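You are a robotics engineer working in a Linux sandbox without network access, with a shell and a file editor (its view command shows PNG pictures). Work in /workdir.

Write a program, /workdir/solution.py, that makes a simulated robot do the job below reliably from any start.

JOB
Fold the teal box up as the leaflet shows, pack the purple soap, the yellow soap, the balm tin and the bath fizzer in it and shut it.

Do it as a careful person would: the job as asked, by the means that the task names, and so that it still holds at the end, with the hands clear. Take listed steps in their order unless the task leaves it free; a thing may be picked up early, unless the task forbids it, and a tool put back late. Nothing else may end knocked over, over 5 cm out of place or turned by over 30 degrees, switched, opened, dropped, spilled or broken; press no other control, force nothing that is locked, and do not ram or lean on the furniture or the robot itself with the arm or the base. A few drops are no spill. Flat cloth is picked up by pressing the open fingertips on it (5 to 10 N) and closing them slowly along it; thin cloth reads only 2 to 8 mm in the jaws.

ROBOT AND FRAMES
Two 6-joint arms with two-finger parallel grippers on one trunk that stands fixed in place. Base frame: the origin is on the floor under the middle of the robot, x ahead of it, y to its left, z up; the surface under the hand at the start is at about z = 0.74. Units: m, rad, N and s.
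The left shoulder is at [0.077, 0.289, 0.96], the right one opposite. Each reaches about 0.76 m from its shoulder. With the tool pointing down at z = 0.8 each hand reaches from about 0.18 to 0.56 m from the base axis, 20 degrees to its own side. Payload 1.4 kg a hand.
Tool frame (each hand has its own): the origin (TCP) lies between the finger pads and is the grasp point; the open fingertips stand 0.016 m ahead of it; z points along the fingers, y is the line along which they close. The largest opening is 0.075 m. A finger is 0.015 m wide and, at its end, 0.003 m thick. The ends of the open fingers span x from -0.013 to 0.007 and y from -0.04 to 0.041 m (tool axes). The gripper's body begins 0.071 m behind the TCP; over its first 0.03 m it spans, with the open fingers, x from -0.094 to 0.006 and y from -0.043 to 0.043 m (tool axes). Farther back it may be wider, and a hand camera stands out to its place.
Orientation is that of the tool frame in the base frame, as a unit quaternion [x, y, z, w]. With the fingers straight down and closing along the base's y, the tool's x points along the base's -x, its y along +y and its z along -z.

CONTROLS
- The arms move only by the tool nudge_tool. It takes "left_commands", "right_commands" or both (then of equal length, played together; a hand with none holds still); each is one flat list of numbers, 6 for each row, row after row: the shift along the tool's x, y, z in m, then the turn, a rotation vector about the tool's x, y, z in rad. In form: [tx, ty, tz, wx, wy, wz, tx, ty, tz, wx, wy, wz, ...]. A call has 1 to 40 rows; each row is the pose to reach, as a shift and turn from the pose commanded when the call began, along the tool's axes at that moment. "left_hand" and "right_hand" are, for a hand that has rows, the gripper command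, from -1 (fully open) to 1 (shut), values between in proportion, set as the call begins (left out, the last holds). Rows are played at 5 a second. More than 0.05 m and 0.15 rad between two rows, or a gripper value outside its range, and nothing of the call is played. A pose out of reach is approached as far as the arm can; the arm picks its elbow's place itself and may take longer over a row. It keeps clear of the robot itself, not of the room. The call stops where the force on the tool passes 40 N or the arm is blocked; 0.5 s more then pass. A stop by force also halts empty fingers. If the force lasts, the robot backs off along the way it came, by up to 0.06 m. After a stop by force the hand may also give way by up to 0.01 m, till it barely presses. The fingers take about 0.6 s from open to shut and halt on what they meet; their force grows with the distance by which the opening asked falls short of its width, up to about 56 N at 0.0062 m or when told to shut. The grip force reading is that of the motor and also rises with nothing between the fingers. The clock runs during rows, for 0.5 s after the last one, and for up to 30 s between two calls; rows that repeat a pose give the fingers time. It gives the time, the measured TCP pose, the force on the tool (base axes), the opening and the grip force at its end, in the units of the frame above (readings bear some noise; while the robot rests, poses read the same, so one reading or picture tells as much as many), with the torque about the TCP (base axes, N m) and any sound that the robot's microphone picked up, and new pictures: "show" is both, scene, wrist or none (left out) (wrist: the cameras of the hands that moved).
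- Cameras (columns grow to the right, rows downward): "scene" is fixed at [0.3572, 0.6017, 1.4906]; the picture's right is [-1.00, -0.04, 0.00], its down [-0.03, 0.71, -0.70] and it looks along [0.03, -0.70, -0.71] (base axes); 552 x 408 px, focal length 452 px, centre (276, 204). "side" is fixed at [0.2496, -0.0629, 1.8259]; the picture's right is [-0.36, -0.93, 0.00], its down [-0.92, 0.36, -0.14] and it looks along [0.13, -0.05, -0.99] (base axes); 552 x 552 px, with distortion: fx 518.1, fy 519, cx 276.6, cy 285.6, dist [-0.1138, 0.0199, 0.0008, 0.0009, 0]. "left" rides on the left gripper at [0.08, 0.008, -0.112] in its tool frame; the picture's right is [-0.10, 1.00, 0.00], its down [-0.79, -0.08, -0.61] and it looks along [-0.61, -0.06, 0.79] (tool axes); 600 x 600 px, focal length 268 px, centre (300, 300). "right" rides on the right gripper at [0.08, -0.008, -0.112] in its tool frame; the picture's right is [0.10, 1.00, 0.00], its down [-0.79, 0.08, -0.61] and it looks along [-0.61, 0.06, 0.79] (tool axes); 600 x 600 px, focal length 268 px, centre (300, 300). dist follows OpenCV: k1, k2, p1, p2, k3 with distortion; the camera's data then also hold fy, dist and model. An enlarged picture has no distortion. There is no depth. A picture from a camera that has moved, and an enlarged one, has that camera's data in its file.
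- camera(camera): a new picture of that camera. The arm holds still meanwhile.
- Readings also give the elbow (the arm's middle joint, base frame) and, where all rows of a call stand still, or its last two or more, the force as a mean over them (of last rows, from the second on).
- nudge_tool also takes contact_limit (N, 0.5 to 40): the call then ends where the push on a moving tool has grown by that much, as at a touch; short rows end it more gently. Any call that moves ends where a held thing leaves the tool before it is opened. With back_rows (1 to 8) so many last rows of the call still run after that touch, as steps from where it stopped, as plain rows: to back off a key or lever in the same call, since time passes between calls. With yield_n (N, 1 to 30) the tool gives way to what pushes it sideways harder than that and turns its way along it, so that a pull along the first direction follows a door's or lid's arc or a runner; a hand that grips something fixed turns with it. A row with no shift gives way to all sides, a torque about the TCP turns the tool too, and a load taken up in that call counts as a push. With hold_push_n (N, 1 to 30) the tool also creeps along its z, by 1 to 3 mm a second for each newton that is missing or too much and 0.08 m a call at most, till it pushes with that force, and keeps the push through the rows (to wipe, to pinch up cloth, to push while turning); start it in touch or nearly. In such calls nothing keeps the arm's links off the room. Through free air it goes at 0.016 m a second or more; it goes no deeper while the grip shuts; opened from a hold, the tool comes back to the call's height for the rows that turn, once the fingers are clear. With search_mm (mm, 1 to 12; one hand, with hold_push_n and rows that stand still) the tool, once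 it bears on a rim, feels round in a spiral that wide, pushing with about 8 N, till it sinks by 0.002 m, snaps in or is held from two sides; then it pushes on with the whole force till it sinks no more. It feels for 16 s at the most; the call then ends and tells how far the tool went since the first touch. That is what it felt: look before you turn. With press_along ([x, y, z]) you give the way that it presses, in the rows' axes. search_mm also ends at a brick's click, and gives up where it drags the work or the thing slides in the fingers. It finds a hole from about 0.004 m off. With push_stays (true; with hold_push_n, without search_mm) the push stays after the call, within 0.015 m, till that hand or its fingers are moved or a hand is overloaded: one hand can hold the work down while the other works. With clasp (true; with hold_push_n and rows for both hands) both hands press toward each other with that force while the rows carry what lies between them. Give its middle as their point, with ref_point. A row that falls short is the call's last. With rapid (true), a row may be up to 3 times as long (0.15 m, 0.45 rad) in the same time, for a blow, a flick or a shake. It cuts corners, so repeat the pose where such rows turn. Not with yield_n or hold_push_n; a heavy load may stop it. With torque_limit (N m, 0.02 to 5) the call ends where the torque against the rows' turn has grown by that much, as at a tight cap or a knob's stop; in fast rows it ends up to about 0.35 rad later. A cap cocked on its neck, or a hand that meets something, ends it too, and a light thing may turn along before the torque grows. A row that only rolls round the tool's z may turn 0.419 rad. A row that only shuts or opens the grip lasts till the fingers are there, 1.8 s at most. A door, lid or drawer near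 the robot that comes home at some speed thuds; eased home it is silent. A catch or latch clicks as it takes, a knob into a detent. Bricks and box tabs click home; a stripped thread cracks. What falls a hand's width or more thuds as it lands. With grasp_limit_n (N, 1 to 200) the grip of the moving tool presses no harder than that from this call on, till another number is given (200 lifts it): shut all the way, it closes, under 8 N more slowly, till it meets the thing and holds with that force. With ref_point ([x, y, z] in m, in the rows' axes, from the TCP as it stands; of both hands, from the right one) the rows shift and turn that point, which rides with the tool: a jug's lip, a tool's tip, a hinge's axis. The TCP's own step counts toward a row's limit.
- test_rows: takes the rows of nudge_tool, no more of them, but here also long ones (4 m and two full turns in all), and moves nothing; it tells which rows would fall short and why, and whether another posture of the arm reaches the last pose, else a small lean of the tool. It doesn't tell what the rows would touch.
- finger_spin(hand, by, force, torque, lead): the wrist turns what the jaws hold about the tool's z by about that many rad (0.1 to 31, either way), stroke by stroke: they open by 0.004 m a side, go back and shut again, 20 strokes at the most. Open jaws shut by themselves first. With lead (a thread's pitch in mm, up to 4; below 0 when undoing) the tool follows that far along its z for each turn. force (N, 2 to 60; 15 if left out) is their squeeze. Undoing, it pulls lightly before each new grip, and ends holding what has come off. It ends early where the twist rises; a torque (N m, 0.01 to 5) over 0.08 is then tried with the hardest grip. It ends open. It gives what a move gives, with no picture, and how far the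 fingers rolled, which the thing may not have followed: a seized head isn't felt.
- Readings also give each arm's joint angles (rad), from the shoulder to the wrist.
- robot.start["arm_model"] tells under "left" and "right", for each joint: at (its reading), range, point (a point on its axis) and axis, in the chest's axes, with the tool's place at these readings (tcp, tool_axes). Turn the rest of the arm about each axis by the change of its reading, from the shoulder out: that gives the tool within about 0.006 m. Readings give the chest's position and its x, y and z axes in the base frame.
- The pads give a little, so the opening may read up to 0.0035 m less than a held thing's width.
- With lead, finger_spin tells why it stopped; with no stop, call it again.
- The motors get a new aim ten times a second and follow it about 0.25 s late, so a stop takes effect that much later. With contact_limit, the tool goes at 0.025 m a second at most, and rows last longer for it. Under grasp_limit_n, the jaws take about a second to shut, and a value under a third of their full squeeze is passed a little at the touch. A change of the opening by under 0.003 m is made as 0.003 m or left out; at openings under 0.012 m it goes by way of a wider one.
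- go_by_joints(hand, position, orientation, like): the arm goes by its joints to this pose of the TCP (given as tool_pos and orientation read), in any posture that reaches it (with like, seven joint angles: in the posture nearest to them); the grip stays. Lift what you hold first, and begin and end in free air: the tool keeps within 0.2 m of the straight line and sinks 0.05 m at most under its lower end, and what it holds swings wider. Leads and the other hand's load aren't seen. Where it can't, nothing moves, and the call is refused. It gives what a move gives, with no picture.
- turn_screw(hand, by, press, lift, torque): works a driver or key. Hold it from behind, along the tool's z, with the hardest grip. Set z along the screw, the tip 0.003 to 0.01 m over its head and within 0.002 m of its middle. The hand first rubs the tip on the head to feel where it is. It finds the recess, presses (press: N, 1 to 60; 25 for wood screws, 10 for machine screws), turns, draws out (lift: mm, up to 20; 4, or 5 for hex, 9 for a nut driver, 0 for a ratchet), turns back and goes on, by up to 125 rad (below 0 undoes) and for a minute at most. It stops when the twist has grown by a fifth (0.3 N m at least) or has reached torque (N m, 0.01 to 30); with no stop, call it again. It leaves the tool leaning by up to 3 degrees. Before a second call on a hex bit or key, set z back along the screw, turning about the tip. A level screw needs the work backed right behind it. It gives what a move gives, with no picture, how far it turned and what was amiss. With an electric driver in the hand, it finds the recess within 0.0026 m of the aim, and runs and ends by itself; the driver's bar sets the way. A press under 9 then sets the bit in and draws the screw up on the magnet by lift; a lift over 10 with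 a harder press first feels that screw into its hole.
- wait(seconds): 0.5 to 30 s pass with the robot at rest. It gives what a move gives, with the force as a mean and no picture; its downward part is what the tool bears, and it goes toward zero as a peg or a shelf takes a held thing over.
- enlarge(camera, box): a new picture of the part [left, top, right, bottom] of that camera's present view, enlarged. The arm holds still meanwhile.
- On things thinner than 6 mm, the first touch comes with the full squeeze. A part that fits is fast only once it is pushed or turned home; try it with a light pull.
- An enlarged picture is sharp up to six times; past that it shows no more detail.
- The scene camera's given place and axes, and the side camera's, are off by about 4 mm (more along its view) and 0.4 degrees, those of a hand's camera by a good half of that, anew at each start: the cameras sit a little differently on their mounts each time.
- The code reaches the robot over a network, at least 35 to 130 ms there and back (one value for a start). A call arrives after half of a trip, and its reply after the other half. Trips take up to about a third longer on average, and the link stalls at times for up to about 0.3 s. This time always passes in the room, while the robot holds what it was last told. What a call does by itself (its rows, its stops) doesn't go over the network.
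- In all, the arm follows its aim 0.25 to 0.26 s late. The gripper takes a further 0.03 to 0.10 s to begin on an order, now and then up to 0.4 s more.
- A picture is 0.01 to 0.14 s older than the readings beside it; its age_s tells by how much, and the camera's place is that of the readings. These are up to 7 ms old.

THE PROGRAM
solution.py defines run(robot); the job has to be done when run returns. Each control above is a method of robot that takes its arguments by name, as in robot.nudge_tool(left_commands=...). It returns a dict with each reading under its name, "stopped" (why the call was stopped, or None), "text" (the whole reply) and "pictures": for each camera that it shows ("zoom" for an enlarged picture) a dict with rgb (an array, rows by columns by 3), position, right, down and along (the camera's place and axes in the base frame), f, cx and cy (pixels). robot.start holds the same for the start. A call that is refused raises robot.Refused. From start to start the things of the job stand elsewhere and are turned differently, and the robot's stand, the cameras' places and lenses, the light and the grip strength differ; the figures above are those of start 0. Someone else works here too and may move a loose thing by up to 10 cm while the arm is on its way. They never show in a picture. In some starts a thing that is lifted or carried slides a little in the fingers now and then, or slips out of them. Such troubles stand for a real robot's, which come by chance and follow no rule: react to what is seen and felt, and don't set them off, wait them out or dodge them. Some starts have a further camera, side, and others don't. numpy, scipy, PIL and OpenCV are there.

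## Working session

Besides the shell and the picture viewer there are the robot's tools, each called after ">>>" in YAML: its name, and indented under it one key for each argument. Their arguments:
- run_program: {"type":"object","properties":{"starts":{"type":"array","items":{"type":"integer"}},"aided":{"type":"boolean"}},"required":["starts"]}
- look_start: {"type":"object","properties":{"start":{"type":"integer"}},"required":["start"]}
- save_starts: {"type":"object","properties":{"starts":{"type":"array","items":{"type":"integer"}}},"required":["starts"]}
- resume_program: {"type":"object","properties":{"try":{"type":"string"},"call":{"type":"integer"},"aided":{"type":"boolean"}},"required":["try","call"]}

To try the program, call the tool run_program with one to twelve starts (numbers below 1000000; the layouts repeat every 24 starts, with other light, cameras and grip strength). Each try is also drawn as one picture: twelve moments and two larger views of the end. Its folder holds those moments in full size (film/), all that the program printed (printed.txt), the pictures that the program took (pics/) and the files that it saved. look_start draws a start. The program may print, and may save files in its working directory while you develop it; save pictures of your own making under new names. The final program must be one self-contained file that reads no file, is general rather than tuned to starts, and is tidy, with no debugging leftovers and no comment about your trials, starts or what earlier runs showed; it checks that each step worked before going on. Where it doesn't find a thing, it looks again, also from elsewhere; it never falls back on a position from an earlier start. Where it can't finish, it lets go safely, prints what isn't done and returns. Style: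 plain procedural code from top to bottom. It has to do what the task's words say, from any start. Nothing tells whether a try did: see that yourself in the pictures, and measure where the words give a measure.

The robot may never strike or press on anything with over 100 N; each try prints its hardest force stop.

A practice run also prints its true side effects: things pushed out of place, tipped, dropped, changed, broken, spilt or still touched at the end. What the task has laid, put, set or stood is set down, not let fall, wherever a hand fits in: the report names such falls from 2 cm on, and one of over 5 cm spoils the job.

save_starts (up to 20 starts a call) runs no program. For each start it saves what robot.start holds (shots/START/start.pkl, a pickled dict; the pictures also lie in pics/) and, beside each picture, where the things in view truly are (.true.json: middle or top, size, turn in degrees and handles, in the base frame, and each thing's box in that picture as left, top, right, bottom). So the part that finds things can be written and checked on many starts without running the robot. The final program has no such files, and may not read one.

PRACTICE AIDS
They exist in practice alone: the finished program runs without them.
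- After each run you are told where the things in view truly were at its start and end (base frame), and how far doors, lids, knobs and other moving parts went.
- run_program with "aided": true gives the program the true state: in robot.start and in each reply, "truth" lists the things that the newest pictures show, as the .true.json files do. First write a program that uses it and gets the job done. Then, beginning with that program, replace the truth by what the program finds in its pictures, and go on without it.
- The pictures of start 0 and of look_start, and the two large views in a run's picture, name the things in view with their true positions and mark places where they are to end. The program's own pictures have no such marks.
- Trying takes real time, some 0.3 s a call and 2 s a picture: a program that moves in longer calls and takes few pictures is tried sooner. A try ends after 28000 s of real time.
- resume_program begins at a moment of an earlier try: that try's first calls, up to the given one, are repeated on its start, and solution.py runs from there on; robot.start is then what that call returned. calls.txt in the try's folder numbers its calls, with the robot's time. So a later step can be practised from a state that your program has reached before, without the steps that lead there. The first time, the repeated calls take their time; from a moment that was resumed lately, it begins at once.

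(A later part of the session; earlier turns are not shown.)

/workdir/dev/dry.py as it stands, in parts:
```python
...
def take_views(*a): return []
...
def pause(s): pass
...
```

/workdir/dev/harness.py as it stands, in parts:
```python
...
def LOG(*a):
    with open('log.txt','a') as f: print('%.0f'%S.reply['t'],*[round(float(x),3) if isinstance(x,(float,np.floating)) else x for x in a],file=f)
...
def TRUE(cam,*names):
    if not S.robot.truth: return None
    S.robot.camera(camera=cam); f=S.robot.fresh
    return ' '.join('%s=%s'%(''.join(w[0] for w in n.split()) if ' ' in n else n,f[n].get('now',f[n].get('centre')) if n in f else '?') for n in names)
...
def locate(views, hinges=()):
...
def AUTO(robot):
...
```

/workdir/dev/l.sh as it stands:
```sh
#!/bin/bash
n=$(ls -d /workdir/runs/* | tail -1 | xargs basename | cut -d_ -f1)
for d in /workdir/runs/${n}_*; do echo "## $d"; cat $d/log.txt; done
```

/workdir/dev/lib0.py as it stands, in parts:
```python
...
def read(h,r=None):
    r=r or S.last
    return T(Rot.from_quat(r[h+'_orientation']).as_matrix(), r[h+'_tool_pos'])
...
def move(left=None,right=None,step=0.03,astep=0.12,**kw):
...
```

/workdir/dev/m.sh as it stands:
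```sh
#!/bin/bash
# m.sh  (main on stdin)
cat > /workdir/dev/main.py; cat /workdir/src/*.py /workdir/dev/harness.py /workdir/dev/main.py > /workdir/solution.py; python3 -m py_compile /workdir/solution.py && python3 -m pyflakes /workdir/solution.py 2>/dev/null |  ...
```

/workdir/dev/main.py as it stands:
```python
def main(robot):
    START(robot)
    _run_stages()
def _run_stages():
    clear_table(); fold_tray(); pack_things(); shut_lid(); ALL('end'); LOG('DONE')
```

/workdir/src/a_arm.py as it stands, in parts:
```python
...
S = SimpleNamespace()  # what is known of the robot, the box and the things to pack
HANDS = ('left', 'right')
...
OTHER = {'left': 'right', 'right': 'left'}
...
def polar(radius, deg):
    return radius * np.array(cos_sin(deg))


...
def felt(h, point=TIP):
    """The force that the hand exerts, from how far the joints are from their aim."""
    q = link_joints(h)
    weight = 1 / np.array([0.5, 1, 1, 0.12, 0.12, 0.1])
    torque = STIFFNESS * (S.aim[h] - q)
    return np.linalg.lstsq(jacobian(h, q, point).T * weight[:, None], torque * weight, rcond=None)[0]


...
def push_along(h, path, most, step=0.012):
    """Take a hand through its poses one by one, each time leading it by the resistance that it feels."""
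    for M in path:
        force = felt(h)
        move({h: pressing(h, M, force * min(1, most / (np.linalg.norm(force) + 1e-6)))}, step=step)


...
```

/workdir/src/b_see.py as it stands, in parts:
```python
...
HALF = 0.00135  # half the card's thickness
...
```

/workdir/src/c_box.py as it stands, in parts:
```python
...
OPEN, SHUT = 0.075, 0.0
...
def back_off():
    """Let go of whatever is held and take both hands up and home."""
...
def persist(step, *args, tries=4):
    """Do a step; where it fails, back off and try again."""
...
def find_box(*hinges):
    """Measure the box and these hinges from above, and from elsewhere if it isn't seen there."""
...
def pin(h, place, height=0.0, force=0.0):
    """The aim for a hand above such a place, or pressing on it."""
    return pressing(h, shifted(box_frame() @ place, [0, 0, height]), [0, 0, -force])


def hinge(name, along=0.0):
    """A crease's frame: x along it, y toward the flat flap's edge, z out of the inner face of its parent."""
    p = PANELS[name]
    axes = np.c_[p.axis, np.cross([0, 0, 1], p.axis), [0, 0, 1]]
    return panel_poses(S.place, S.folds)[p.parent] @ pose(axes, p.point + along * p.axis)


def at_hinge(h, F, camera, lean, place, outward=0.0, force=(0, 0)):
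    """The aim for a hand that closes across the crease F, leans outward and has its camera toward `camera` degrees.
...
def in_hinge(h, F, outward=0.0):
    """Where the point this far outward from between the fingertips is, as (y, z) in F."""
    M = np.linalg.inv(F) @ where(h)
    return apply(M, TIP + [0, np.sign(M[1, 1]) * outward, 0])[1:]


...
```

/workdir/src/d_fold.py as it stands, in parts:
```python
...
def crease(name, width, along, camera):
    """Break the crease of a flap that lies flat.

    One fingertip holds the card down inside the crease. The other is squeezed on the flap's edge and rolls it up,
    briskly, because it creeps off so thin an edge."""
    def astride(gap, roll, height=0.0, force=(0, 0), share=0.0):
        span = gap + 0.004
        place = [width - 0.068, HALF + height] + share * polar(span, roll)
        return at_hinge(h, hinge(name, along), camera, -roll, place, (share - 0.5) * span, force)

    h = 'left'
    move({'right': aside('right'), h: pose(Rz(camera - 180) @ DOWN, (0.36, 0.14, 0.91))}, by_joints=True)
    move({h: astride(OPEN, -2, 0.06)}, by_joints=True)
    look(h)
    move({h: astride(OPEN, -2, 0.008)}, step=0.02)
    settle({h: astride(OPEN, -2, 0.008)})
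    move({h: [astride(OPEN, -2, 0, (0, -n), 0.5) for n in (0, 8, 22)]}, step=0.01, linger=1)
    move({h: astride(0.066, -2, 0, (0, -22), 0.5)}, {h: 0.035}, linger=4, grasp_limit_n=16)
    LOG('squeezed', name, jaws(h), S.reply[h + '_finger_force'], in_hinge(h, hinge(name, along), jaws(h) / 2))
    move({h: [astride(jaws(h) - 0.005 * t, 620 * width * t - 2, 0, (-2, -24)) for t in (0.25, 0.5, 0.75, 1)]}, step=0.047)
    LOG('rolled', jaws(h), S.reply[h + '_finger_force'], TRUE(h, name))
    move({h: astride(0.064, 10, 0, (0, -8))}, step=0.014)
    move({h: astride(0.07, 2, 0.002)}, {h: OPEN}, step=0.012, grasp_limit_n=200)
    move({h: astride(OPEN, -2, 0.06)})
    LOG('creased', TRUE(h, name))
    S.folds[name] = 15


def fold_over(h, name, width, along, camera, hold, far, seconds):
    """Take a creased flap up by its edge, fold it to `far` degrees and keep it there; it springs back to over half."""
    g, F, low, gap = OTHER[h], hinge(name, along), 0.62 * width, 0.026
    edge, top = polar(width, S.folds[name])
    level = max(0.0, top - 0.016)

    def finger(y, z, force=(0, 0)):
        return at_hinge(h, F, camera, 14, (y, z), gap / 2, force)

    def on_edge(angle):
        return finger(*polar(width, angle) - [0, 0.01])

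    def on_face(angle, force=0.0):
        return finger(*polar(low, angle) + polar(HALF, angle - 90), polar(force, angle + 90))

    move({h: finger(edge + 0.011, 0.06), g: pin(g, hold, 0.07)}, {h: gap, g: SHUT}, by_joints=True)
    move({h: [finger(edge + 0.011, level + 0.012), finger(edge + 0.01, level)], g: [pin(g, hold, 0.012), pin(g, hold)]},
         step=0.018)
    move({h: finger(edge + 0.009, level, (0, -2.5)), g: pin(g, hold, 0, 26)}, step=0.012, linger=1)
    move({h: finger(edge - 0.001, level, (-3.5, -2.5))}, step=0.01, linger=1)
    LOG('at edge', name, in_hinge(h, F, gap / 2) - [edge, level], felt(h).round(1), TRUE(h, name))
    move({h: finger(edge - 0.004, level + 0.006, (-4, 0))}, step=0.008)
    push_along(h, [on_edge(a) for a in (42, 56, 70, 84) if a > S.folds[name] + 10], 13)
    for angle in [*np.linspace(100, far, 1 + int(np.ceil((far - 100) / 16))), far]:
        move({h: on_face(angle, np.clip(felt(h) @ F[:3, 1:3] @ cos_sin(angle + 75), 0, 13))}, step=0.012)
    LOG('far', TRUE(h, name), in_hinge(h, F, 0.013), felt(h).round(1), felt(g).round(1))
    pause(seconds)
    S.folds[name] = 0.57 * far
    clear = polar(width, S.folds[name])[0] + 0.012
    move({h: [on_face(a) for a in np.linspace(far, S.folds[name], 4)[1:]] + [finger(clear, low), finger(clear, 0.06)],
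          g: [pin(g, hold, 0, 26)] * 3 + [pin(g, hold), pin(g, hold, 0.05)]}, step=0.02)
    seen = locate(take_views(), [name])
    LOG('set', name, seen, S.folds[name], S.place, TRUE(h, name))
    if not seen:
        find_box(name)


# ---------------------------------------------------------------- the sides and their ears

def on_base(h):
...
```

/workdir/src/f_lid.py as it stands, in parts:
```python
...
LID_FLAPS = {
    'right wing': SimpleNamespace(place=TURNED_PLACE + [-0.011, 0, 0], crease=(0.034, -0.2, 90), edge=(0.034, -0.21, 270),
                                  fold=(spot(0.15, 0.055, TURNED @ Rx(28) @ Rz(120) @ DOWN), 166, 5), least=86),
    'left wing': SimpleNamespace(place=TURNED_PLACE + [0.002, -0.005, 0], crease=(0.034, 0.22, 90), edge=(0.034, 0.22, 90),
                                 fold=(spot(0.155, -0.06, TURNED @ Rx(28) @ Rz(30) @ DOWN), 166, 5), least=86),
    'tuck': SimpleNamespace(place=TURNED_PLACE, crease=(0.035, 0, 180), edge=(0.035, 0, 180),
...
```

>>> run_program:
  starts: [0,1,3,29,30,32]
  aided: true

```text
start 0: the program ran to its end; ended at 930 s after 609 calls; force stops 0; side effects: none; picture: runs/110_start0/film.png
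truly, at the start (base frame, m): teal box middle [0.394, 0.01, 0.741], turned -111.0 degrees; purple soap middle [0.426, 0.179, 0.751], turned 137.0 degrees; teal box inside top [0.396, 0.009, 0.743], turned -111.0 degrees; yellow soap middle [0.253, -0.265, 0.751], turned -175.0 degrees; balm tin middle [0.245, 0.231, 0.75], turned 130.0 degrees; bath fizzer middle [0.486, -0.266, 0.752], turned 159.0 degrees; teal box left front ear middle [0.34, 0.151, 0.741], turned to -0.0 degrees (shut 90.0, open 0.0); teal box wall top middle [0.279, 0.054, 0.741], turned to -0.0 degrees (shut 90.0, open 0.0); teal box front wall middle [0.302, 0.045, 0.741], turned to -0.0 degrees (shut 90.0, open 0.0); teal box inner wall middle [0.256, 0.062, 0.741], turned to 0.0 degrees (shut 90.0, open 0.0); teal box left side middle [0.434, 0.116, 0.741], turned to 0.0 degrees (shut 90.0, open 0.0); teal box right side middle [0.354, -0.096, 0.741], turned to 0.0 degrees (shut 90.0, open 0.0); teal box right front ear middle [0.26, -0.06, 0.741], turned to -0.0 degrees (shut 90.0, open 0.0); teal box right back ear middle [0.445, -0.13, 0.741], turned to 0.0 degrees (shut 90.0, open 0.0); teal box left back ear middle [0.525, 0.081, 0.741], turned to 0.0 degrees (shut 90.0, open 0.0); teal box back wall middle [0.486, -0.025, 0.741], turned to -0.0 degrees (shut 90.0, open 0.0)
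truly, at the end (base frame, m): teal box middle [0.362, -0.062, 0.741], turned 3.0 degrees; purple soap middle [0.318, -0.029, 0.754], turned -177.0 degrees; teal box inside top [0.362, -0.06, 0.743], turned 3.0 degrees; yellow soap middle [0.321, -0.083, 0.754], turned -177.0 degrees; balm tin middle [0.398, -0.023, 0.753], turned -165.0 degrees; bath fizzer middle [0.397, -0.079, 0.755], turned 79.0 degrees; teal box right lid wing middle [0.447, 0.137, 0.755], turned to 53.3 degrees (shut 90.0, open 0.0); teal box lid middle [0.351, 0.129, 0.742], turned to 0.1 degrees (shut 90.0, open 0.0); teal box lid flap middle [0.346, 0.217, 0.742], turned to 0.2 degrees (shut 90.0, open 0.0); teal box right back ear middle [0.425, 0.017, 0.763], turned to 85.2 degrees (shut 90.0, open 0.0); teal box back wall middle [0.356, 0.036, 0.741], turned to -0.0 degrees (shut 90.0, open 0.0); teal box wall top middle [0.367, -0.136, 0.785], turned to 85.9 degrees (shut 90.0, open 0.0); teal box left lid wing middle [0.248, 0.125, 0.742], turned to 0.4 degrees (shut 90.0, open 0.0); teal box right side middle [0.454, -0.057, 0.763], turned to 88.9 degrees (shut 90.0, open 0.0); teal box left front ear middle [0.302, -0.139, 0.764], turned to 89.5 degrees (shut 90.0, open 0.0); teal box left back ear middle [0.29, 0.01, 0.763], turned to 81.5 degrees (shut 90.0, open 0.0)
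truly, parts that move: teal box left front ear turns from 90 (shut) to 0 (open) degrees: -0 at the start, -2.1 to 149.2 on the way, 89.5 at the end; teal box wall top turns from 90 (shut) to 0 (open) degrees: -0 at the start, -0 to 98.3 on the way, 85.9 at the end; teal box front wall turns from 90 (shut) to 0 (open) degrees: -0 at the start, -0 to 91.3 on the way, 89.3 at the end; teal box inner wall turns from 90 (shut) to 0 (open) degrees: 0 at the start, 0 to 109.1 on the way, 93.2 at the end; teal box left side turns from 90 (shut) to 0 (open) degrees: 0 at the start, 0 to 135.3 on the way, 88.9 at the end; teal box right side turns from 90 (shut) to 0 (open) degrees: 0 at the start, 0 to 134.5 on the way, 88.9 at the end; teal box right front ear turns from 90 (shut) to 0 (open) degrees: -0 at the start, -0.7 to 156.3 on the way, 89.5 at the end; teal box right back ear turns from 90 (shut) to 0 (open) degrees: 0 at the start, -0.7 to 148.9 on the way, 85.2 at the end

start 1: the program ran to its end; ended at 964 s after 629 calls; force stops 0; side effects: none; picture: runs/110_start1/film.png
truly, at the start (base frame, m): teal box middle [0.417, 0.082, 0.741], turned -86.0 degrees; purple soap middle [0.517, 0.274, 0.751], turned 9.0 degrees; teal box inside top [0.418, 0.082, 0.743], turned -86.0 degrees; yellow soap middle [0.409, -0.383, 0.751], turned 153.0 degrees; balm tin middle [0.338, 0.294, 0.75], turned -80.0 degrees; bath fizzer middle [0.62, -0.145, 0.752], turned -24.0 degrees; teal box left front ear middle [0.309, 0.188, 0.741], turned to -0.0 degrees (shut 90.0, open 0.0); teal box left side middle [0.409, 0.194, 0.741], turned to 0.0 degrees (shut 90.0, open 0.0); teal box front wall middle [0.319, 0.075, 0.741], turned to -0.0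 degrees (shut 90.0, open 0.0); teal box wall top middle [0.294, 0.074, 0.741], turned to -0.0 degrees (shut 90.0, open 0.0); teal box inner wall middle [0.269, 0.072, 0.741], turned to 0.0 degrees (shut 90.0, open 0.0); teal box left back ear middle [0.507, 0.2, 0.741], turned to 0.0 degrees (shut 90.0, open 0.0); teal box right front ear middle [0.324, -0.038, 0.741], turned to -0.0 degrees (shut 90.0, open 0.0); teal box back wall middle [0.515, 0.088, 0.741], turned to -0.0 degrees (shut 90.0, open 0.0); teal box right side middle [0.424, -0.031, 0.741], turned to 0.0 degrees (shut 90.0, open 0.0); teal box left lid wing middle [0.604, 0.197, 0.741], turned to 0.0 degrees (shut 90.0, open 0.0)
truly, at the end (base frame, m): teal box middle [0.362, -0.056, 0.741], turned 4.0 degrees; purple soap middle [0.322, -0.018, 0.754], turned 4.0 degrees; teal box inside top [0.362, -0.054, 0.743], turned 4.0 degrees; yellow soap middle [0.399, -0.068, 0.754], turned -176.0 degrees; balm tin middle [0.4, -0.012, 0.753], turned -73.0 degrees; bath fizzer middle [0.324, -0.075, 0.755], turned -115.0 degrees; teal box right lid wing middle [0.447, 0.144, 0.753], turned to 44.7 degrees (shut 90.0, open 0.0); teal box lid middle [0.349, 0.135, 0.742], turned to 0.0 degrees (shut 90.0, open 0.0); teal box right back ear middle [0.425, 0.026, 0.763], turned to 78.5 degrees (shut 90.0, open 0.0); teal box lid flap middle [0.343, 0.223, 0.742], turned to 0.1 degrees (shut 90.0, open 0.0); teal box back wall middle [0.356, 0.042, 0.741], turned to 0.0 degrees (shut 90.0, open 0.0); teal box wall top middle [0.367, -0.129, 0.785], turned to 86.9 degrees (shut 90.0, open 0.0); teal box right side middle [0.454, -0.05, 0.763], turned to 89.0 degrees (shut 90.0, open 0.0); teal box left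 front ear middle [0.303, -0.134, 0.763], turned to 89.5 degrees (shut 90.0, open 0.0); teal box left lid wing middle [0.246, 0.13, 0.742], turned to 0.3 degrees (shut 90.0, open 0.0); teal box left back ear middle [0.29, 0.015, 0.763], turned to 82.7 degrees (shut 90.0, open 0.0)
truly, parts that move: teal box left front ear turns from 90 (shut) to 0 (open) degrees: -0 at the start, -3.3 to 151.1 on the way, 89.5 at the end; teal box left side turns from 90 (shut) to 0 (open) degrees: 0 at the start, 0 to 136 on the way, 89.1 at the end; teal box front wall turns from 90 (shut) to 0 (open) degrees: -0 at the start, -0 to 91.4 on the way, 89.3 at the end; teal box wall top turns from 90 (shut) to 0 (open) degrees: -0 at the start, -0 to 98.8 on the way, 86.9 at the end; teal box inner wall turns from 90 (shut) to 0 (open) degrees: 0 at the start, 0 to 109.7 on the way, 92.2 at the end; teal box left back ear turns from 90 (shut) to 0 (open) degrees: 0 at the start, -3.3 to 144.3 on the way, 82.7 at the end; teal box right front ear turns from 90 (shut) to 0 (open) degrees: -0 at the start, -1.9 to 154.3 on the way, 89.5 at the end; teal box back wall turns from 90 (shut) to 0 (open) degrees: -0 at the start, -1.2 to 0.4 on the way, 0 at the end

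start 3: the program ran to its end; ended at 1002 s after 660 calls; force stops 0; side effects: none; picture: runs/110_start3/film.png
truly, at the start (base frame, m): teal box middle [0.385, 0.051, 0.741], turned -48.0 degrees; purple soap middle [0.44, 0.322, 0.751], turned -97.0 degrees; teal box inside top [0.386, 0.052, 0.743], turned -48.0 degrees; yellow soap middle [0.382, -0.248, 0.751], turned 100.0 degrees; balm tin middle [0.271, 0.351, 0.75], turned -93.0 degrees; bath fizzer middle [0.502, -0.255, 0.752], turned -157.0 degrees; teal box wall top middle [0.293, -0.032, 0.741], turned to -0.0 degrees (shut 90.0, open 0.0); teal box inner wall middle [0.275, -0.048, 0.741], turned to 0.0 degrees (shut 90.0, open 0.0); teal box front wall middle [0.312, -0.015, 0.741], turned to -0.0 degrees (shut 90.0, open 0.0); teal box right front ear middle [0.386, -0.1, 0.741], turned to -0.0 degrees (shut 90.0, open 0.0); teal box left back ear middle [0.381, 0.2, 0.741], turned to 0.0 degrees (shut 90.0, open 0.0); teal box left side middle [0.309, 0.135, 0.741], turned to 0.0 degrees (shut 90.0, open 0.0); teal box right side middle [0.461, -0.033, 0.741], turned to 0.0 degrees (shut 90.0, open 0.0); teal box left lid wing middle [0.459, 0.258, 0.741], turned to 0.0 degrees (shut 90.0, open 0.0); teal box left front ear middle [0.234, 0.067, 0.741], turned to -0.0 degrees (shut 90.0, open 0.0); teal box back wall middle [0.458, 0.117, 0.741], turned to -0.0 degrees (shut 90.0, open 0.0)
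truly, at the end (base frame, m): teal box middle [0.36, -0.059, 0.741], turned 4.0 degrees; purple soap middle [0.398, -0.015, 0.754], turned -175.0 degrees; teal box inside top [0.36, -0.057, 0.743], turned 4.0 degrees; yellow soap middle [0.397, -0.069, 0.754], turned -176.0 degrees; balm tin middle [0.319, -0.022, 0.753], turned -135.0 degrees; bath fizzer middle [0.321, -0.078, 0.755], turned 121.0 degrees; teal box right lid wing middle [0.444, 0.142, 0.753], turned to 46.0 degrees (shut 90.0, open 0.0); teal box lid middle [0.346, 0.132, 0.742], turned to 0.0 degrees (shut 90.0, open 0.0); teal box lid flap middle [0.34, 0.221, 0.742], turned to 0.1 degrees (shut 90.0, open 0.0); teal box right back ear middle [0.422, 0.022, 0.763], turned to 83.5 degrees (shut 90.0, open 0.0); teal box back wall middle [0.353, 0.039, 0.741], turned to -0.0 degrees (shut 90.0, open 0.0); teal box wall top middle [0.365, -0.132, 0.785], turned to 86.8 degrees (shut 90.0, open 0.0); teal box right side middle [0.452, -0.052, 0.763], turned to 89.1 degrees (shut 90.0, open 0.0); teal box left front ear middle [0.301, -0.136, 0.763], turned to 89.5 degrees (shut 90.0, open 0.0); teal box left lid wing middle [0.243, 0.127, 0.742], turned to 0.3 degrees (shut 90.0, open 0.0); teal box left back ear middle [0.287, 0.013, 0.763], turned to 82.4 degrees (shut 90.0, open 0.0)
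truly, parts that move: teal box wall top turns from 90 (shut) to 0 (open) degrees: -0 at the start, -0 to 98.7 on the way, 86.8 at the end; teal box inner wall turns from 90 (shut) to 0 (open) degrees: 0 at the start, 0 to 109.9 on the way, 92.2 at the end; teal box front wall turns from 90 (shut) to 0 (open) degrees: -0 at the start, -0 to 91.9 on the way, 89.3 at the end; teal box right front ear turns from 90 (shut) to 0 (open) degrees: -0 at the start, -3.6 to 153.3 on the way, 89.5 at the end; teal box left back ear turns from 90 (shut) to 0 (open) degrees: 0 at the start, -2 to 144 on the way, 82.4 at the end; teal box left side turns from 90 (shut) to 0 (open) degrees: 0 at the start, 0 to 135.3 on the way, 89.1 at the end; teal box right side turns from 90 (shut) to 0 (open) degrees: 0 at the start, 0 to 136.1 on the way, 89.1 at the end; teal box left lid wing turns from 90 (shut) to 0 (open) degrees: 0 at the start, 0 to 0.3 on the way, 0.3 at the end

start 29: the program ran to its end; ended at 1026 s after 663 calls; force stops 0; side effects: none; picture: runs/110_start29/film.png
truly, at the start (base frame, m): teal box middle [0.311, 0.036, 0.741], turned -113.0 degrees; purple soap middle [0.261, 0.307, 0.751], turned -16.0 degrees; teal box inside top [0.313, 0.036, 0.743], turned -113.0 degrees; yellow soap middle [0.245, -0.38, 0.751], turned 60.0 degrees; balm tin middle [0.509, 0.145, 0.75], turned 39.0 degrees; bath fizzer middle [0.232, -0.254, 0.752], turned 128.0 degrees; teal box right lid wing middle [0.449, -0.135, 0.741], turned to 0.0 degrees (shut 90.0, open 0.0); teal box right back ear middle [0.357, -0.106, 0.741], turned to 0.0 degrees (shut 90.0, open 0.0); teal box front wall middle [0.221, 0.075, 0.741], turned to -0.0 degrees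 (shut 90.0, open 0.0); teal box wall top middle [0.198, 0.085, 0.741], turned to -0.0 degrees (shut 90.0, open 0.0); teal box inner wall middle [0.176, 0.095, 0.741], turned to 0.0 degrees (shut 90.0, open 0.0); teal box left front ear middle [0.264, 0.18, 0.741], turned to -0.0 degrees (shut 90.0, open 0.0); teal box right side middle [0.267, -0.068, 0.741], turned to 0.0 degrees (shut 90.0, open 0.0); teal box left side middle [0.356, 0.14, 0.741], turned to 0.0 degrees (shut 90.0, open 0.0); teal box lid middle [0.487, -0.039, 0.741], turned to 0.0 degrees (shut 90.0, open 0.0); leaflet middle [0.594, -0.39, 0.873], turned -78.0 degrees
truly, at the end (base frame, m): teal box middle [0.356, -0.062, 0.741], turned 4.0 degrees; purple soap middle [0.314, -0.027, 0.754], turned 4.0 degrees; teal box inside top [0.356, -0.06, 0.743], turned 4.0 degrees; yellow soap middle [0.392, -0.075, 0.754], turned 4.0 degrees; balm tin middle [0.388, -0.02, 0.753], turned 68.0 degrees; bath fizzer middle [0.315, -0.082, 0.755], turned 66.0 degrees; teal box right lid wing middle [0.44, 0.139, 0.753], turned to 45.7 degrees (shut 90.0, open 0.0); teal box lid middle [0.342, 0.129, 0.742], turned to 0.0 degrees (shut 90.0, open 0.0); teal box right back ear middle [0.418, 0.019, 0.763], turned to 83.7 degrees (shut 90.0, open 0.0); teal box lid flap middle [0.336, 0.217, 0.742], turned to 0.1 degrees (shut 90.0, open 0.0); teal box back wall middle [0.349, 0.036, 0.741], turned to 0.0 degrees (shut 90.0, open 0.0); teal box wall top middle [0.361, -0.135, 0.785], turned to 86.4 degrees (shut 90.0, open 0.0); teal box right side middle [0.447, -0.055, 0.763], turned to 89.0 degrees (shut 90.0, open 0.0); teal box left lid wing middle [0.239, 0.125, 0.742], turned to 0.3 degrees (shut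 90.0, open 0.0); teal box left back ear middle [0.283, 0.01, 0.763], turned to 81.7 degrees (shut 90.0, open 0.0); teal box front wall middle [0.361, -0.138, 0.763], turned to 89.3 degrees (shut 90.0, open 0.0)
truly, parts that move: teal box right lid wing turns from 90 (shut) to 0 (open) degrees: 0 at the start, 0 to 80.9 on the way, 45.7 at the end; teal box right back ear turns from 90 (shut) to 0 (open) degrees: 0 at the start, -2.2 to 146.2 on the way, 83.7 at the end; teal box front wall turns from 90 (shut) to 0 (open) degrees: -0 at the start, -0 to 92.1 on the way, 89.3 at the end; teal box wall top turns from 90 (shut) to 0 (open) degrees: -0 at the start, -0 to 98 on the way, 86.4 at the end; teal box inner wall turns from 90 (shut) to 0 (open) degrees: 0 at the start, 0 to 109.1 on the way, 92.7 at the end; teal box left front ear turns from 90 (shut) to 0 (open) degrees: -0 at the start, -2.6 to 150.6 on the way, 89.5 at the end; teal box right side turns from 90 (shut) to 0 (open) degrees: 0 at the start, 0 to 135.5 on the way, 89 at the end; teal box left side turns from 90 (shut) to 0 (open) degrees: 0 at the start, 0 to 135.6 on the way, 89 at the end

start 30: the program ran to its end; ended at 1035 s after 724 calls; force stops 0; side effects: none; picture: runs/110_start30/film.png
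truly, at the start (base frame, m): teal box middle [0.436, -0.015, 0.741], turned -96.0 degrees; purple soap middle [0.405, 0.209, 0.751], turned -13.0 degrees; teal box inside top [0.438, -0.015, 0.743], turned -96.0 degrees; yellow soap middle [0.422, -0.248, 0.751], turned -63.0 degrees; balm tin middle [0.595, 0.199, 0.75], turned 30.0 degrees; bath fizzer middle [0.31, -0.252, 0.752], turned 74.0 degrees; teal box right front ear middle [0.325, -0.117, 0.741], turned to -0.0 degrees (shut 90.0, open 0.0); teal box left front ear middle [0.348, 0.108, 0.741], turned to -0.0 degrees (shut 90.0, open 0.0); teal box wall top middle [0.314, -0.002, 0.741], turned to -0.0 degrees (shut 90.0, open 0.0); teal box front wall middle [0.338, -0.004, 0.741], turned to -0.0 degrees (shut 90.0, open 0.0); teal box inner wall middle [0.289, 0.001, 0.741], turned to 0.0 degrees (shut 90.0, open 0.0); teal box right side middle [0.424, -0.127, 0.741], turned to 0.0 degrees (shut 90.0, open 0.0); teal box left side middle [0.448, 0.098, 0.741], turned to 0.0 degrees (shut 90.0, open 0.0); teal box right back ear middle [0.521, -0.137, 0.741], turned to 0.0 degrees (shut 90.0, open 0.0); teal box back wall middle [0.534, -0.025, 0.741], turned to -0.0 degrees (shut 90.0, open 0.0); teal box left back ear middle [0.545, 0.087, 0.741], turned to 0.0 degrees (shut 90.0, open 0.0)
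truly, at the end (base frame, m): teal box middle [0.359, -0.067, 0.741], turned -1.0 degrees; purple soap middle [0.398, -0.035, 0.754], turned -1.0 degrees; teal box inside top [0.359, -0.065, 0.743], turned -1.0 degrees; yellow soap middle [0.396, -0.089, 0.754], turned -1.0 degrees; balm tin middle [0.321, -0.034, 0.753], turned 38.0 degrees; bath fizzer middle [0.319, -0.09, 0.755], turned 63.0 degrees; teal box right lid wing middle [0.462, 0.125, 0.753], turned to 43.9 degrees (shut 90.0, open 0.0); teal box lid middle [0.363, 0.125, 0.742], turned to 0.0 degrees (shut 90.0, open 0.0); teal box lid flap middle [0.365, 0.213, 0.742], turned to 0.1 degrees (shut 90.0, open 0.0); teal box right back ear middle [0.428, 0.007, 0.763], turned to 84.8 degrees (shut 90.0, open 0.0); teal box back wall middle [0.361, 0.032, 0.741], turned to -0.0 degrees (shut 90.0, open 0.0); teal box left lid wing middle [0.26, 0.129, 0.742], turned to 0.3 degrees (shut 90.0, open 0.0); teal box left back ear middle [0.293, 0.011, 0.763], turned to 81.4 degrees (shut 90.0, open 0.0); teal box wall top middle [0.358, -0.14, 0.785], turned to 89.3 degrees (shut 90.0, open 0.0); teal box right side middle [0.451, -0.069, 0.763], turned to 89.1 degrees (shut 90.0, open 0.0); teal box left front ear middle [0.293, -0.139, 0.763], turned to 89.5 degrees (shut 90.0, open 0.0)
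truly, parts that move: teal box right front ear turns from 90 (shut) to 0 (open) degrees: -0 at the start, -0.1 to 156.6 on the way, 89.5 at the end; teal box left front ear turns from 90 (shut) to 0 (open) degrees: -0 at the start, -1.5 to 149.7 on the way, 89.5 at the end; teal box wall top turns from 90 (shut) to 0 (open) degrees: -0 at the start, -0 to 98 on the way, 89.3 at the end; teal box front wall turns from 90 (shut) to 0 (open) degrees: -0 at the start, -0 to 91.4 on the way, 89.3 at the end; teal box inner wall turns from 90 (shut) to 0 (open) degrees: 0 at the start, 0 to 109 on the way, 89.7 at the end; teal box right side turns from 90 (shut) to 0 (open) degrees: 0 at the start, 0 to 134 on the way, 89.1 at the end; teal box left side turns from 90 (shut) to 0 (open) degrees: 0 at the start, 0 to 135 on the way, 89.1 at the end; teal box right back ear turns from 90 (shut) to 0 (open) degrees: 0 at the start, 0 to 147.7 on the way, 84.8 at the end

start 32: the program ran to its end; ended at 878 s after 618 calls; force stops 0; side effects: none; picture: runs/110_start32/film.png
truly, at the start (base frame, m): teal box middle [0.383, 0.05, 0.741], turned -90.0 degrees; purple soap middle [0.28, 0.381, 0.751], turned 131.0 degrees; teal box inside top [0.385, 0.05, 0.743], turned -90.0 degrees; yellow soap middle [0.314, -0.124, 0.751], turned 79.0 degrees; balm tin middle [0.337, 0.262, 0.75], turned 87.0 degrees; bath fizzer middle [0.252, -0.205, 0.752], turned 98.0 degrees; teal box right front ear middle [0.283, -0.063, 0.741], turned to -0.0 degrees (shut 90.0, open 0.0); teal box left front ear middle [0.283, 0.163, 0.741], turned to -0.0 degrees (shut 90.0, open 0.0); teal box wall top middle [0.26, 0.05, 0.741], turned to -0.0 degrees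 (shut 90.0, open 0.0); teal box front wall middle [0.285, 0.05, 0.741], turned to -0.0 degrees (shut 90.0, open 0.0); teal box left side middle [0.383, 0.163, 0.741], turned to 0.0 degrees (shut 90.0, open 0.0); teal box inner wall middle [0.236, 0.05, 0.741], turned to 0.0 degrees (shut 90.0, open 0.0); teal box right side middle [0.383, -0.063, 0.741], turned to 0.0 degrees (shut 90.0, open 0.0); teal box left back ear middle [0.481, 0.163, 0.741], turned to 0.0 degrees (shut 90.0, open 0.0); teal box right back ear middle [0.481, -0.063, 0.741], turned to 0.0 degrees (shut 90.0, open 0.0); teal box back wall middle [0.482, 0.05, 0.741], turned to -0.0 degrees (shut 90.0, open 0.0)
truly, at the end (base frame, m): teal box middle [0.369, -0.081, 0.741], turned -2.0 degrees; purple soap middle [0.411, -0.047, 0.754], turned 177.0 degrees; teal box inside top [0.369, -0.079, 0.743], turned -2.0 degrees; yellow soap middle [0.327, -0.101, 0.754], turned -2.0 degrees; balm tin middle [0.332, -0.044, 0.753], turned 97.0 degrees; bath fizzer middle [0.402, -0.101, 0.755], turned 52.0 degrees; teal box wall top middle [0.366, -0.154, 0.785], turned to 90.6 degrees (shut 90.0, open 0.0); teal box left front ear middle [0.302, -0.152, 0.763], turned to 89.5 degrees (shut 90.0, open 0.0); teal box lid middle [0.369, -0.074, 0.784], turned to 93.5 degrees (shut 90.0, open 0.0); teal box left lid wing middle [0.283, -0.074, 0.767], turned to 92.9 degrees (shut 90.0, open 0.0); teal box lid flap middle [0.366, -0.146, 0.766], turned to 85.9 degrees (shut 90.0, open 0.0); teal box left side middle [0.277, -0.078, 0.763], turned to 89.2 degrees (shut 90.0, open 0.0); teal box inner wall middle [0.366, -0.15, 0.763], turned to 88.4 degrees (shut 90.0, open 0.0); teal box front wall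 middle [0.366, -0.158, 0.763], turned to 89.3 degrees (shut 90.0, open 0.0); teal box right front ear middle [0.431, -0.156, 0.763], turned to 89.5 degrees (shut 90.0, open 0.0); teal box left back ear middle [0.304, -0.005, 0.763], turned to 89.3 degrees (shut 90.0, open 0.0)
truly, parts that move: teal box right front ear turns from 90 (shut) to 0 (open) degrees: -0 at the start, -2.2 to 152.4 on the way, 89.5 at the end; teal box left front ear turns from 90 (shut) to 0 (open) degrees: -0 at the start, -2.5 to 145 on the way, 89.5 at the end; teal box wall top turns from 90 (shut) to 0 (open) degrees: -0 at the start, -0 to 98.3 on the way, 90.6 at the end; teal box front wall turns from 90 (shut) to 0 (open) degrees: -0 at the start, -0 to 92.1 on the way, 89.3 at the end; teal box left side turns from 90 (shut) to 0 (open) degrees: 0 at the start, 0 to 135.6 on the way, 89.2 at the end; teal box inner wall turns from 90 (shut) to 0 (open) degrees: 0 at the start, 0 to 110.1 on the way, 88.4 at the end; teal box right side turns from 90 (shut) to 0 (open) degrees: 0 at the start, 0 to 135.4 on the way, 89.1 at the end; teal box left back ear turns from 90 (shut) to 0 (open) degrees: 0 at the start, -2.5 to 145.6 on the way, 89.3 at the end
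```

```bash
cd /workdir; dev/l.sh | grep "##\|!!\| end \|DONE\|Failed" | grep -v "LOOK True\|heard: click" | cut -c1-200
```

```text
## /workdir/runs/110_start0
616 !!FAILED fold_flap ['right wing'] the right wing does not stay in
663 !!FAILED fold_flap ['right wing'] the right wing does not stay in
712 !!FAILED fold_flap ['right wing'] the right wing does not stay in
773 !!FAILED fold_flap ['right wing'] the right wing does not stay in
820 !!FAILED fold_flap ['right wing'] the right wing does not stay in
882 !!FAILED fold_flap ['right wing'] the right wing does not stay in
930 !!FAILED fold_flap ['right wing'] the right wing does not stay in
    clear_table(); fold_tray(); pack_things(); shut_lid(); ALL('end'); LOG('DONE')
    raise Failed(f'the {name} does not stay in')
<run_path>.Failed: the right wing does not stay in
## /workdir/runs/110_start1
573 !!LIMIT left joint 4 -0.1 call 376 fold_over
610 !!FAILED fold_flap ['right wing'] the right wing does not stay in
659 !!FAILED fold_flap ['right wing'] the right wing does not stay in
723 !!FAILED fold_flap ['right wing'] the right wing does not stay in
773 !!FAILED fold_flap ['right wing'] the right wing does not stay in
836 !!FAILED fold_flap ['right wing'] the right wing does not stay in
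900 !!FAILED fold_flap ['right wing'] the right wing does not stay in
964 !!FAILED fold_flap ['right wing'] the right wing does not stay in
    clear_table(); fold_tray(); pack_things(); shut_lid(); ALL('end'); LOG('DONE')
    raise Failed(f'the {name} does not stay in')
<run_path>.Failed: the right wing does not stay in
## /workdir/runs/110_start29
87 !!FAILED park ['balm tin'] the balm tin is not between the fingers
99 !!FAILED park ['balm tin'] the balm tin has been moved
668 !!FAILED fold_flap ['right wing'] the right wing does not stay in
718 !!FAILED fold_flap ['right wing'] the right wing does not stay in
783 !!FAILED fold_flap ['right wing'] the right wing does not stay in
848 !!FAILED fold_flap ['right wing'] the right wing does not stay in
912 !!FAILED fold_flap ['right wing'] the right wing does not stay in
976 !!FAILED fold_flap ['right wing'] the right wing does not stay in
1026 !!FAILED fold_flap ['right wing'] the right wing does not stay in
    clear_table(); fold_tray(); pack_things(); shut_lid(); ALL('end'); LOG('DONE')
    raise Failed(f'the {name} does not stay in')
<run_path>.Failed: the right wing does not stay in
## /workdir/runs/110_start3
328 !!LIMIT right joint 3 9.2 call 222 fold_ears
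331 !!LIMIT right joint 3 3.7 call 223 fold_ears
655 !!FAILED fold_flap ['right wing'] the right wing does not stay in
703 !!FAILED fold_flap ['right wing'] the right wing does not stay in
767 !!FAILED fold_flap ['right wing'] the right wing does not stay in
830 !!FAILED fold_flap ['right wing'] the right wing does not stay in
892 !!FAILED fold_flap ['right wing'] the right wing does not stay in
954 !!FAILED fold_flap ['right wing'] the right wing does not stay in
1002 !!FAILED fold_flap ['right wing'] the right wing does not stay in
    clear_table(); fold_tray(); pack_things(); shut_lid(); ALL('end'); LOG('DONE')
    raise Failed(f'the {name} does not stay in')
<run_path>.Failed: the right wing does not stay in
## /workdir/runs/110_start30
220 !!FAILED fold_side ['right'] the right side does not stay up
253 !!FAILED fold_side ['right'] the right side does not stay up
557 !!FAILED pack ['yellow soap'] the yellow soap has been moved
567 !!FAILED pack ['yellow soap'] the yellow soap has been moved
583 !!STOP 419 stopped in row 11 (right hand): the held thing left the tool; the commanded pose is now the measured one []
587 !!FAILED pack ['yellow soap'] a move was cut short
598 !!UNSEEN yellow soap
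601 !!FAILED pack ['yellow soap'] the yellow soap has been moved
736 !!FAILED fold_flap ['right wing'] the right wing does not stay in
784 !!FAILED fold_flap ['right wing'] the right wing does not stay in
845 !!FAILED fold_flap ['right wing'] the right wing does not stay in
892 !!FAILED fold_flap ['right wing'] the right wing does not stay in
940 !!FAILED fold_flap ['right wing'] the right wing does not stay in
987 !!FAILED fold_flap ['right wing'] the right wing does not stay in
1035 !!FAILED fold_flap ['right wing'] the right wing does not stay in
    clear_table(); fold_tray(); pack_things(); shut_lid(); ALL('end'); LOG('DONE')
    raise Failed(f'the {name} does not stay in')
<run_path>.Failed: the right wing does not stay in
## /workdir/runs/110_start32
453 !!FAILED pack ['yellow soap'] the yellow soap is not between the fingers
464 !!FAILED pack ['yellow soap'] the yellow soap has been moved
688 !!FAILED fold_flap ['left wing'] the left wing does not stay in
877 end fw=89.3 iw=88.4 lbe=89.3 lfe=89.5 ls=89.2 lw=92.9 lid=93.5 rfe=89.5 tuck=85.9 wt=90.6 [[0.369, -0.081, 0.741], -2.0, 0]
877 DONE
```

```bash
cd /workdir; for s in 0 30 32; do grep "rolled\|creased\|at edge\| far \| set " runs/110_start$s/log.txt | cut -c1-140 | head -28; echo; done; grep -h "checkpoint packed\|checkpoint crease_side" runs/110*/log.txt
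```

```text
134 rolled 0.056 8.0 ls=42.1
138 creased ls=13.8
153 rolled 0.048 0.0 rs=15.7
157 creased rs=13.5
167 at edge left side [-0.0022 -0.0016] [-0.5 -3.1 -2.1] ls=12.9
176 far ls=135.3 [-0.0204  0.0201] [-0.3 -3.1 -3.9] [  0.2  -1.5 -23.4]
189 set left side True 81.49 [ 0.3877  0.0534 -0.128 ] ls=80.1
198 at edge right side [-0.0063 -0.0015] [ 0.2  1.9 -1. ] rs=12.1
208 far rs=134.5 [-0.0259  0.0217] [ 0.5  2.5 -4. ] [ -0.4  -0.2 -24.4]
219 set right side True 81.908 [ 0.3842  0.0578 -0.1217] rs=79.5
566 rolled 0.037 0.0 rw=8.0
571 creased rw=8.0
591 at edge right wing [-0.004 -0.001] [-3.4 -0.2 -2.4] rw=7.8
601 far rw=80.0 [-0.0026  0.0032] [-3.4  0.5  0.4] [  0.1  -0.9 -23.8]
610 set right wing True 60.045 [ 0.3731 -0.0594  1.6175] rw=53.3
640 at edge right wing [-0.0205 -0.0099] [-1.3  0.1  0.7] rw=68.8
649 far rw=80.5 [-0.0013  0.0067] [-2.8 -0.3 -0.6] [  0.2  -1.  -23.9]
658 set right wing True 60.392 [ 0.3712 -0.0586  1.6398] rw=53.3
689 at edge right wing [-0.0209 -0.0088] [-1.1 -0.3 -0.2] rw=68.8
697 far rw=79.3 [-0.0014  0.0058] [-2.7 -0.1 -0. ] [  0.2  -0.9 -24. ]
706 set right wing True 59.902 [ 0.3697 -0.0578  1.665 ] rw=53.3
750 at edge right wing [-0.0208 -0.0094] [-1.2 -0.1  0.4] rw=68.8
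759 far rw=79.3 [-0.0012  0.0057] [-2.7 -0.  -0.2] [  0.2  -0.7 -24.2]
768 set right wing True 55.115 [ 0.3599 -0.0571  1.601 ] rw=53.3
797 at edge right wing [-0.0211 -0.0094] [-1.  -0.1  0.1] rw=68.6
806 far rw=78.9 [-0.0014  0.0058] [-2.6 -0.   0.6] [  0.2  -0.9 -23.8]
815 set right wing True 60.392 [ 0.3588 -0.0565  1.6199] rw=53.3
859 at edge right wing [-0.0207 -0.0096] [-1.  -0.  -0.1] rw=68.3

126 rolled 0.06 7.2 ls=42.6
130 creased ls=13.9
155 rolled 0.058 6.9 rs=41.5
159 creased rs=13.3
170 at edge left side [-0.003  -0.0029] [-0.2 -2.9 -1.5] ls=12.9
178 far ls=135.0 [-0.0203  0.018 ] [ 0.1 -4.  -4. ] [ -1.9  -1.8 -22.6]
190 set left side True 81.318 [ 0.3908  0.0601 -0.053 ] ls=79.8
200 at edge right side [-0.0074 -0.001 ] [ 0.   1.9 -1.3] rs=12.0
209 far rs=16.0 [-0.0221  0.0171] [-0.2 -0.4  0.7] [  0.9  -0.2 -24. ]
220 set right side True 16.911 [ 0.3857  0.0641 -0.05  ] rs=16.0
233 at edge right side [-0.0077 -0.0011] [-0.   1.8 -1.3] rs=12.2
242 far rs=16.3 [-0.0205  0.0179] [-0.   0.2 -0.1] [  0.8  -0.2 -24.3]
253 set right side True 17.275 [ 0.3857  0.0643 -0.0507] rs=16.3
267 at edge right side [-0.0071 -0.0011] [-0.1  2.  -1.3] rs=12.3
276 far rs=134.0 [-0.0233  0.0192] [ 0.3  3.5 -4.4] [  0.8  -0.  -24.1]
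287 set right side True 81.858 [ 0.3873  0.0651 -0.0457] rs=79.2
688 rolled 0.054 0.2 rw=11.1
692 creased rw=11.1
712 at edge right wing [-0.0042 -0.0033] [-2.9  0.2 -1.9] rw=11.1
722 far rw=73.8 [0.0003 0.0064] [-2.4  0.   1.3] [ -2.2  -2.5 -24. ]
731 set right wing True 41.091 [ 0.372  -0.0577  1.6315] rw=41.8
760 at edge right wing [-0.0179 -0.0098] [-1.5  0.4  0.6] rw=57.1
769 far rw=76.7 [0.0009 0.0059] [-2.8  0.4  2.2] [ -2.1  -2.4 -24. ]
778 set right wing True 51.051 [ 0.3681 -0.0582  1.6787] rw=43.9
822 at edge right wing [-0.0194 -0.0103] [-1.3  0.4  0.5] rw=60.1
831 far rw=43.9 [-0.0233  0.0015] [0.4 0.7 2.6] [ -2.2  -2.3 -24.2]
840 set right wing True 43.946 [ 0.3649 -0.0583  1.5876] rw=43.9
869 at edge right wing [-0.0188 -0.0104] [-1.2  0.5  0.8] rw=59.7

116 rolled 0.061 9.7 ls=43.1
120 creased ls=14.4
136 rolled 0.036 0.0 rs=10.2
140 creased rs=10.2
150 at edge left side [-0.001 -0.003] [ 0.  -3.  -1.6] ls=12.4
159 far ls=135.5 [-0.0216  0.0204] [ 0.9 -4.  -5.7] [ -1.   -1.5 -22.6]
171 set left side True 81.019 [0.3836 0.0447 0.0234] ls=80.2
181 at edge right side [-0.0057 -0.0005] [-0.2  2.4 -1.6] rs=7.7
190 far rs=135.3 [-0.0273  0.0242] [ 0.3  3.  -5.5] [  0.4   0.3 -24. ]
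202 set right side True 81.767 [0.3814 0.049  0.0268] rs=80.1
575 rolled 0.044 0.0 rw=7.1
579 creased rw=7.1
599 at edge right wing [-0.0019 -0.0018] [-3.6  0.  -2.2] rw=7.1
610 far rw=169.2 [-0.03    0.0056] [-0.  -0.1 -2.8] [ -1.5  -1.2 -24.5]
619 set right wing True 105.374 [ 0.3754 -0.0555  1.5895] rw=99.9
643 rolled 0.036 0.1 lw=12.4
647 creased lw=12.4
665 at edge left wing [-0.003  -0.0005] [ 3.6  0.3 -3.3] lw=8.7
676 far lw=73.2 [-0.0024 -0.0004] [2.  0.  1.1] [ -0.9  -1.2 -23.7]
685 set left wing True 64.113 [ 0.3714 -0.0556  1.5653] lw=58.1
710 at edge left wing [-0.0103  0.    ] [ 1.1 -0.3  0.4] lw=72.2
718 far lw=158.2 [-0.0242  0.0065] [ 0.9  0.2 -4.9] [ -1.1  -1.7 -23.3]
726 set left wing True 98.193 [ 0.3725 -0.0554  1.5647] lw=93.0
745 rolled 0.058 9.8 tuck=44.1
750 creased tuck=17.1
763 at edge tuck [-0.0022 -0.0034] [ 0.1 -2.9 -0.8] tuck=13.4
769 far tuck=107.2 [-0.0083  0.0223] [ 0.3 -4.5 -1.4] [ -0.9  -1.7 -23.1]
774 set tuck True 63.746 [ 0.3736 -0.0607  1.5591] tuck=56.4

157 == checkpoint crease_side call 118
551 == checkpoint packed call 364
135 == checkpoint crease_side call 104
542 == checkpoint packed call 354
190 == checkpoint crease_side call 140
601 == checkpoint packed call 390
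192 == checkpoint crease_side call 142
587 == checkpoint packed call 388
159 == checkpoint crease_side call 128
671 == checkpoint packed call 482
140 == checkpoint crease_side call 106
560 == checkpoint packed call 375
```

```bash
cd /workdir; python3 - <<'EOF'
p='src/d_fold.py'; s=open(p).read()
a=s.index('def fold_over('); b=s.index('# ---------------------------------------------------------------- the sides and their ears')
s=s[:a]+'''def fold_over(h, name, width, along, camera, hold, far, seconds):
    """Take a creased flap up by its edge, fold it to `far` degrees and keep it there; it springs back to over half."""
    g, F, gap = OTHER[h], hinge(name, along), 0.026
    edge, top = polar(width, S.folds[name])
    level, height = max(0.0, top - 0.016), 0.54 * width
    past = height / np.tan(np.radians(min(far, 130)))

    def finger(y, z, force=(0, 0)):
        return at_hinge(h, F, camera, 14, (y, z), gap / 2, force)

    def on_face(angle, force=0.0):
        return finger(*polar(0.63 * width, angle) + polar(HALF, angle - 90), polar(force, angle + 90))

    move({h: finger(edge + 0.011, 0.06), g: pin(g, hold, 0.07)}, {h: gap, g: SHUT}, by_joints=True)
    move({h: [finger(edge + 0.011, level + 0.012), finger(edge + 0.01, level)], g: [pin(g, hold, 0.012), pin(g, hold)]},
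         step=0.018)
    move({h: finger(edge + 0.009, level, (0, -1.5)), g: pin(g, hold, 0, 26)}, step=0.012, linger=1)
    move({h: finger(edge - 0.002, level, (-4, -1.5))}, step=0.01, linger=1)
    LOG('at edge', name, in_hinge(h, F, gap / 2) - [edge, level], felt(h).round(1), TRUE(h, name))
    move({h: [finger(edge - y, level + t * (height - level), (-5.5, n)) for y, t, n in ((0.004, 0.25, 0), (0.01, 0.6, 1))]},
         step=0.006)
    LOG('lifted', in_hinge(h, F, gap / 2), felt(h).round(1), TRUE(h, name))
    for y in (0.25 * width, -0.05 * width, past, past):
        push_along(h, [finger(y, height)], 13)
        LOG('pushed', in_hinge(h, F, gap / 2), felt(h).round(1), TRUE(h, name))
    move({h: on_face(far, 5)}, step=0.01)
    LOG('far', TRUE(h, name), in_hinge(h, F, 0.013), felt(h).round(1), felt(g).round(1))
    pause(seconds)
    S.folds[name] = 0.57 * far
    clear = polar(width, S.folds[name])[0] + 0.012
    move({h: [on_face(a) for a in np.linspace(far, S.folds[name], 4)[1:]] + [finger(clear, height), finger(clear, 0.06)],
          g: [pin(g, hold, 0, 26)] * 3 + [pin(g, hold), pin(g, hold, 0.05)]}, step=0.02)
    seen = locate(take_views(), [name])
    LOG('set', name, seen, S.folds[name], S.place, TRUE(h, name))
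    if not seen:
        find_box(name)


'''+s[b:]
s=s.replace("620 * width * t - 2, 0, (-2, -24))","620 * width * t - 2, 0, (-7, -25))")
open(p,'w').write(s)
EOF
dev/m.sh <<'EOF'
def main(robot):
    AUTO(robot)
    if S.folds['inner']>45:
        for name in LID_FLAPS:
            try: persist(fold_flap, name, tries=2)
            except Failed: back_off()
    else:
        for step in (crease_side, fold_side):
            for h in HANDS: persist(step, h, tries=2)
EOF
```

```text
(no output)
```

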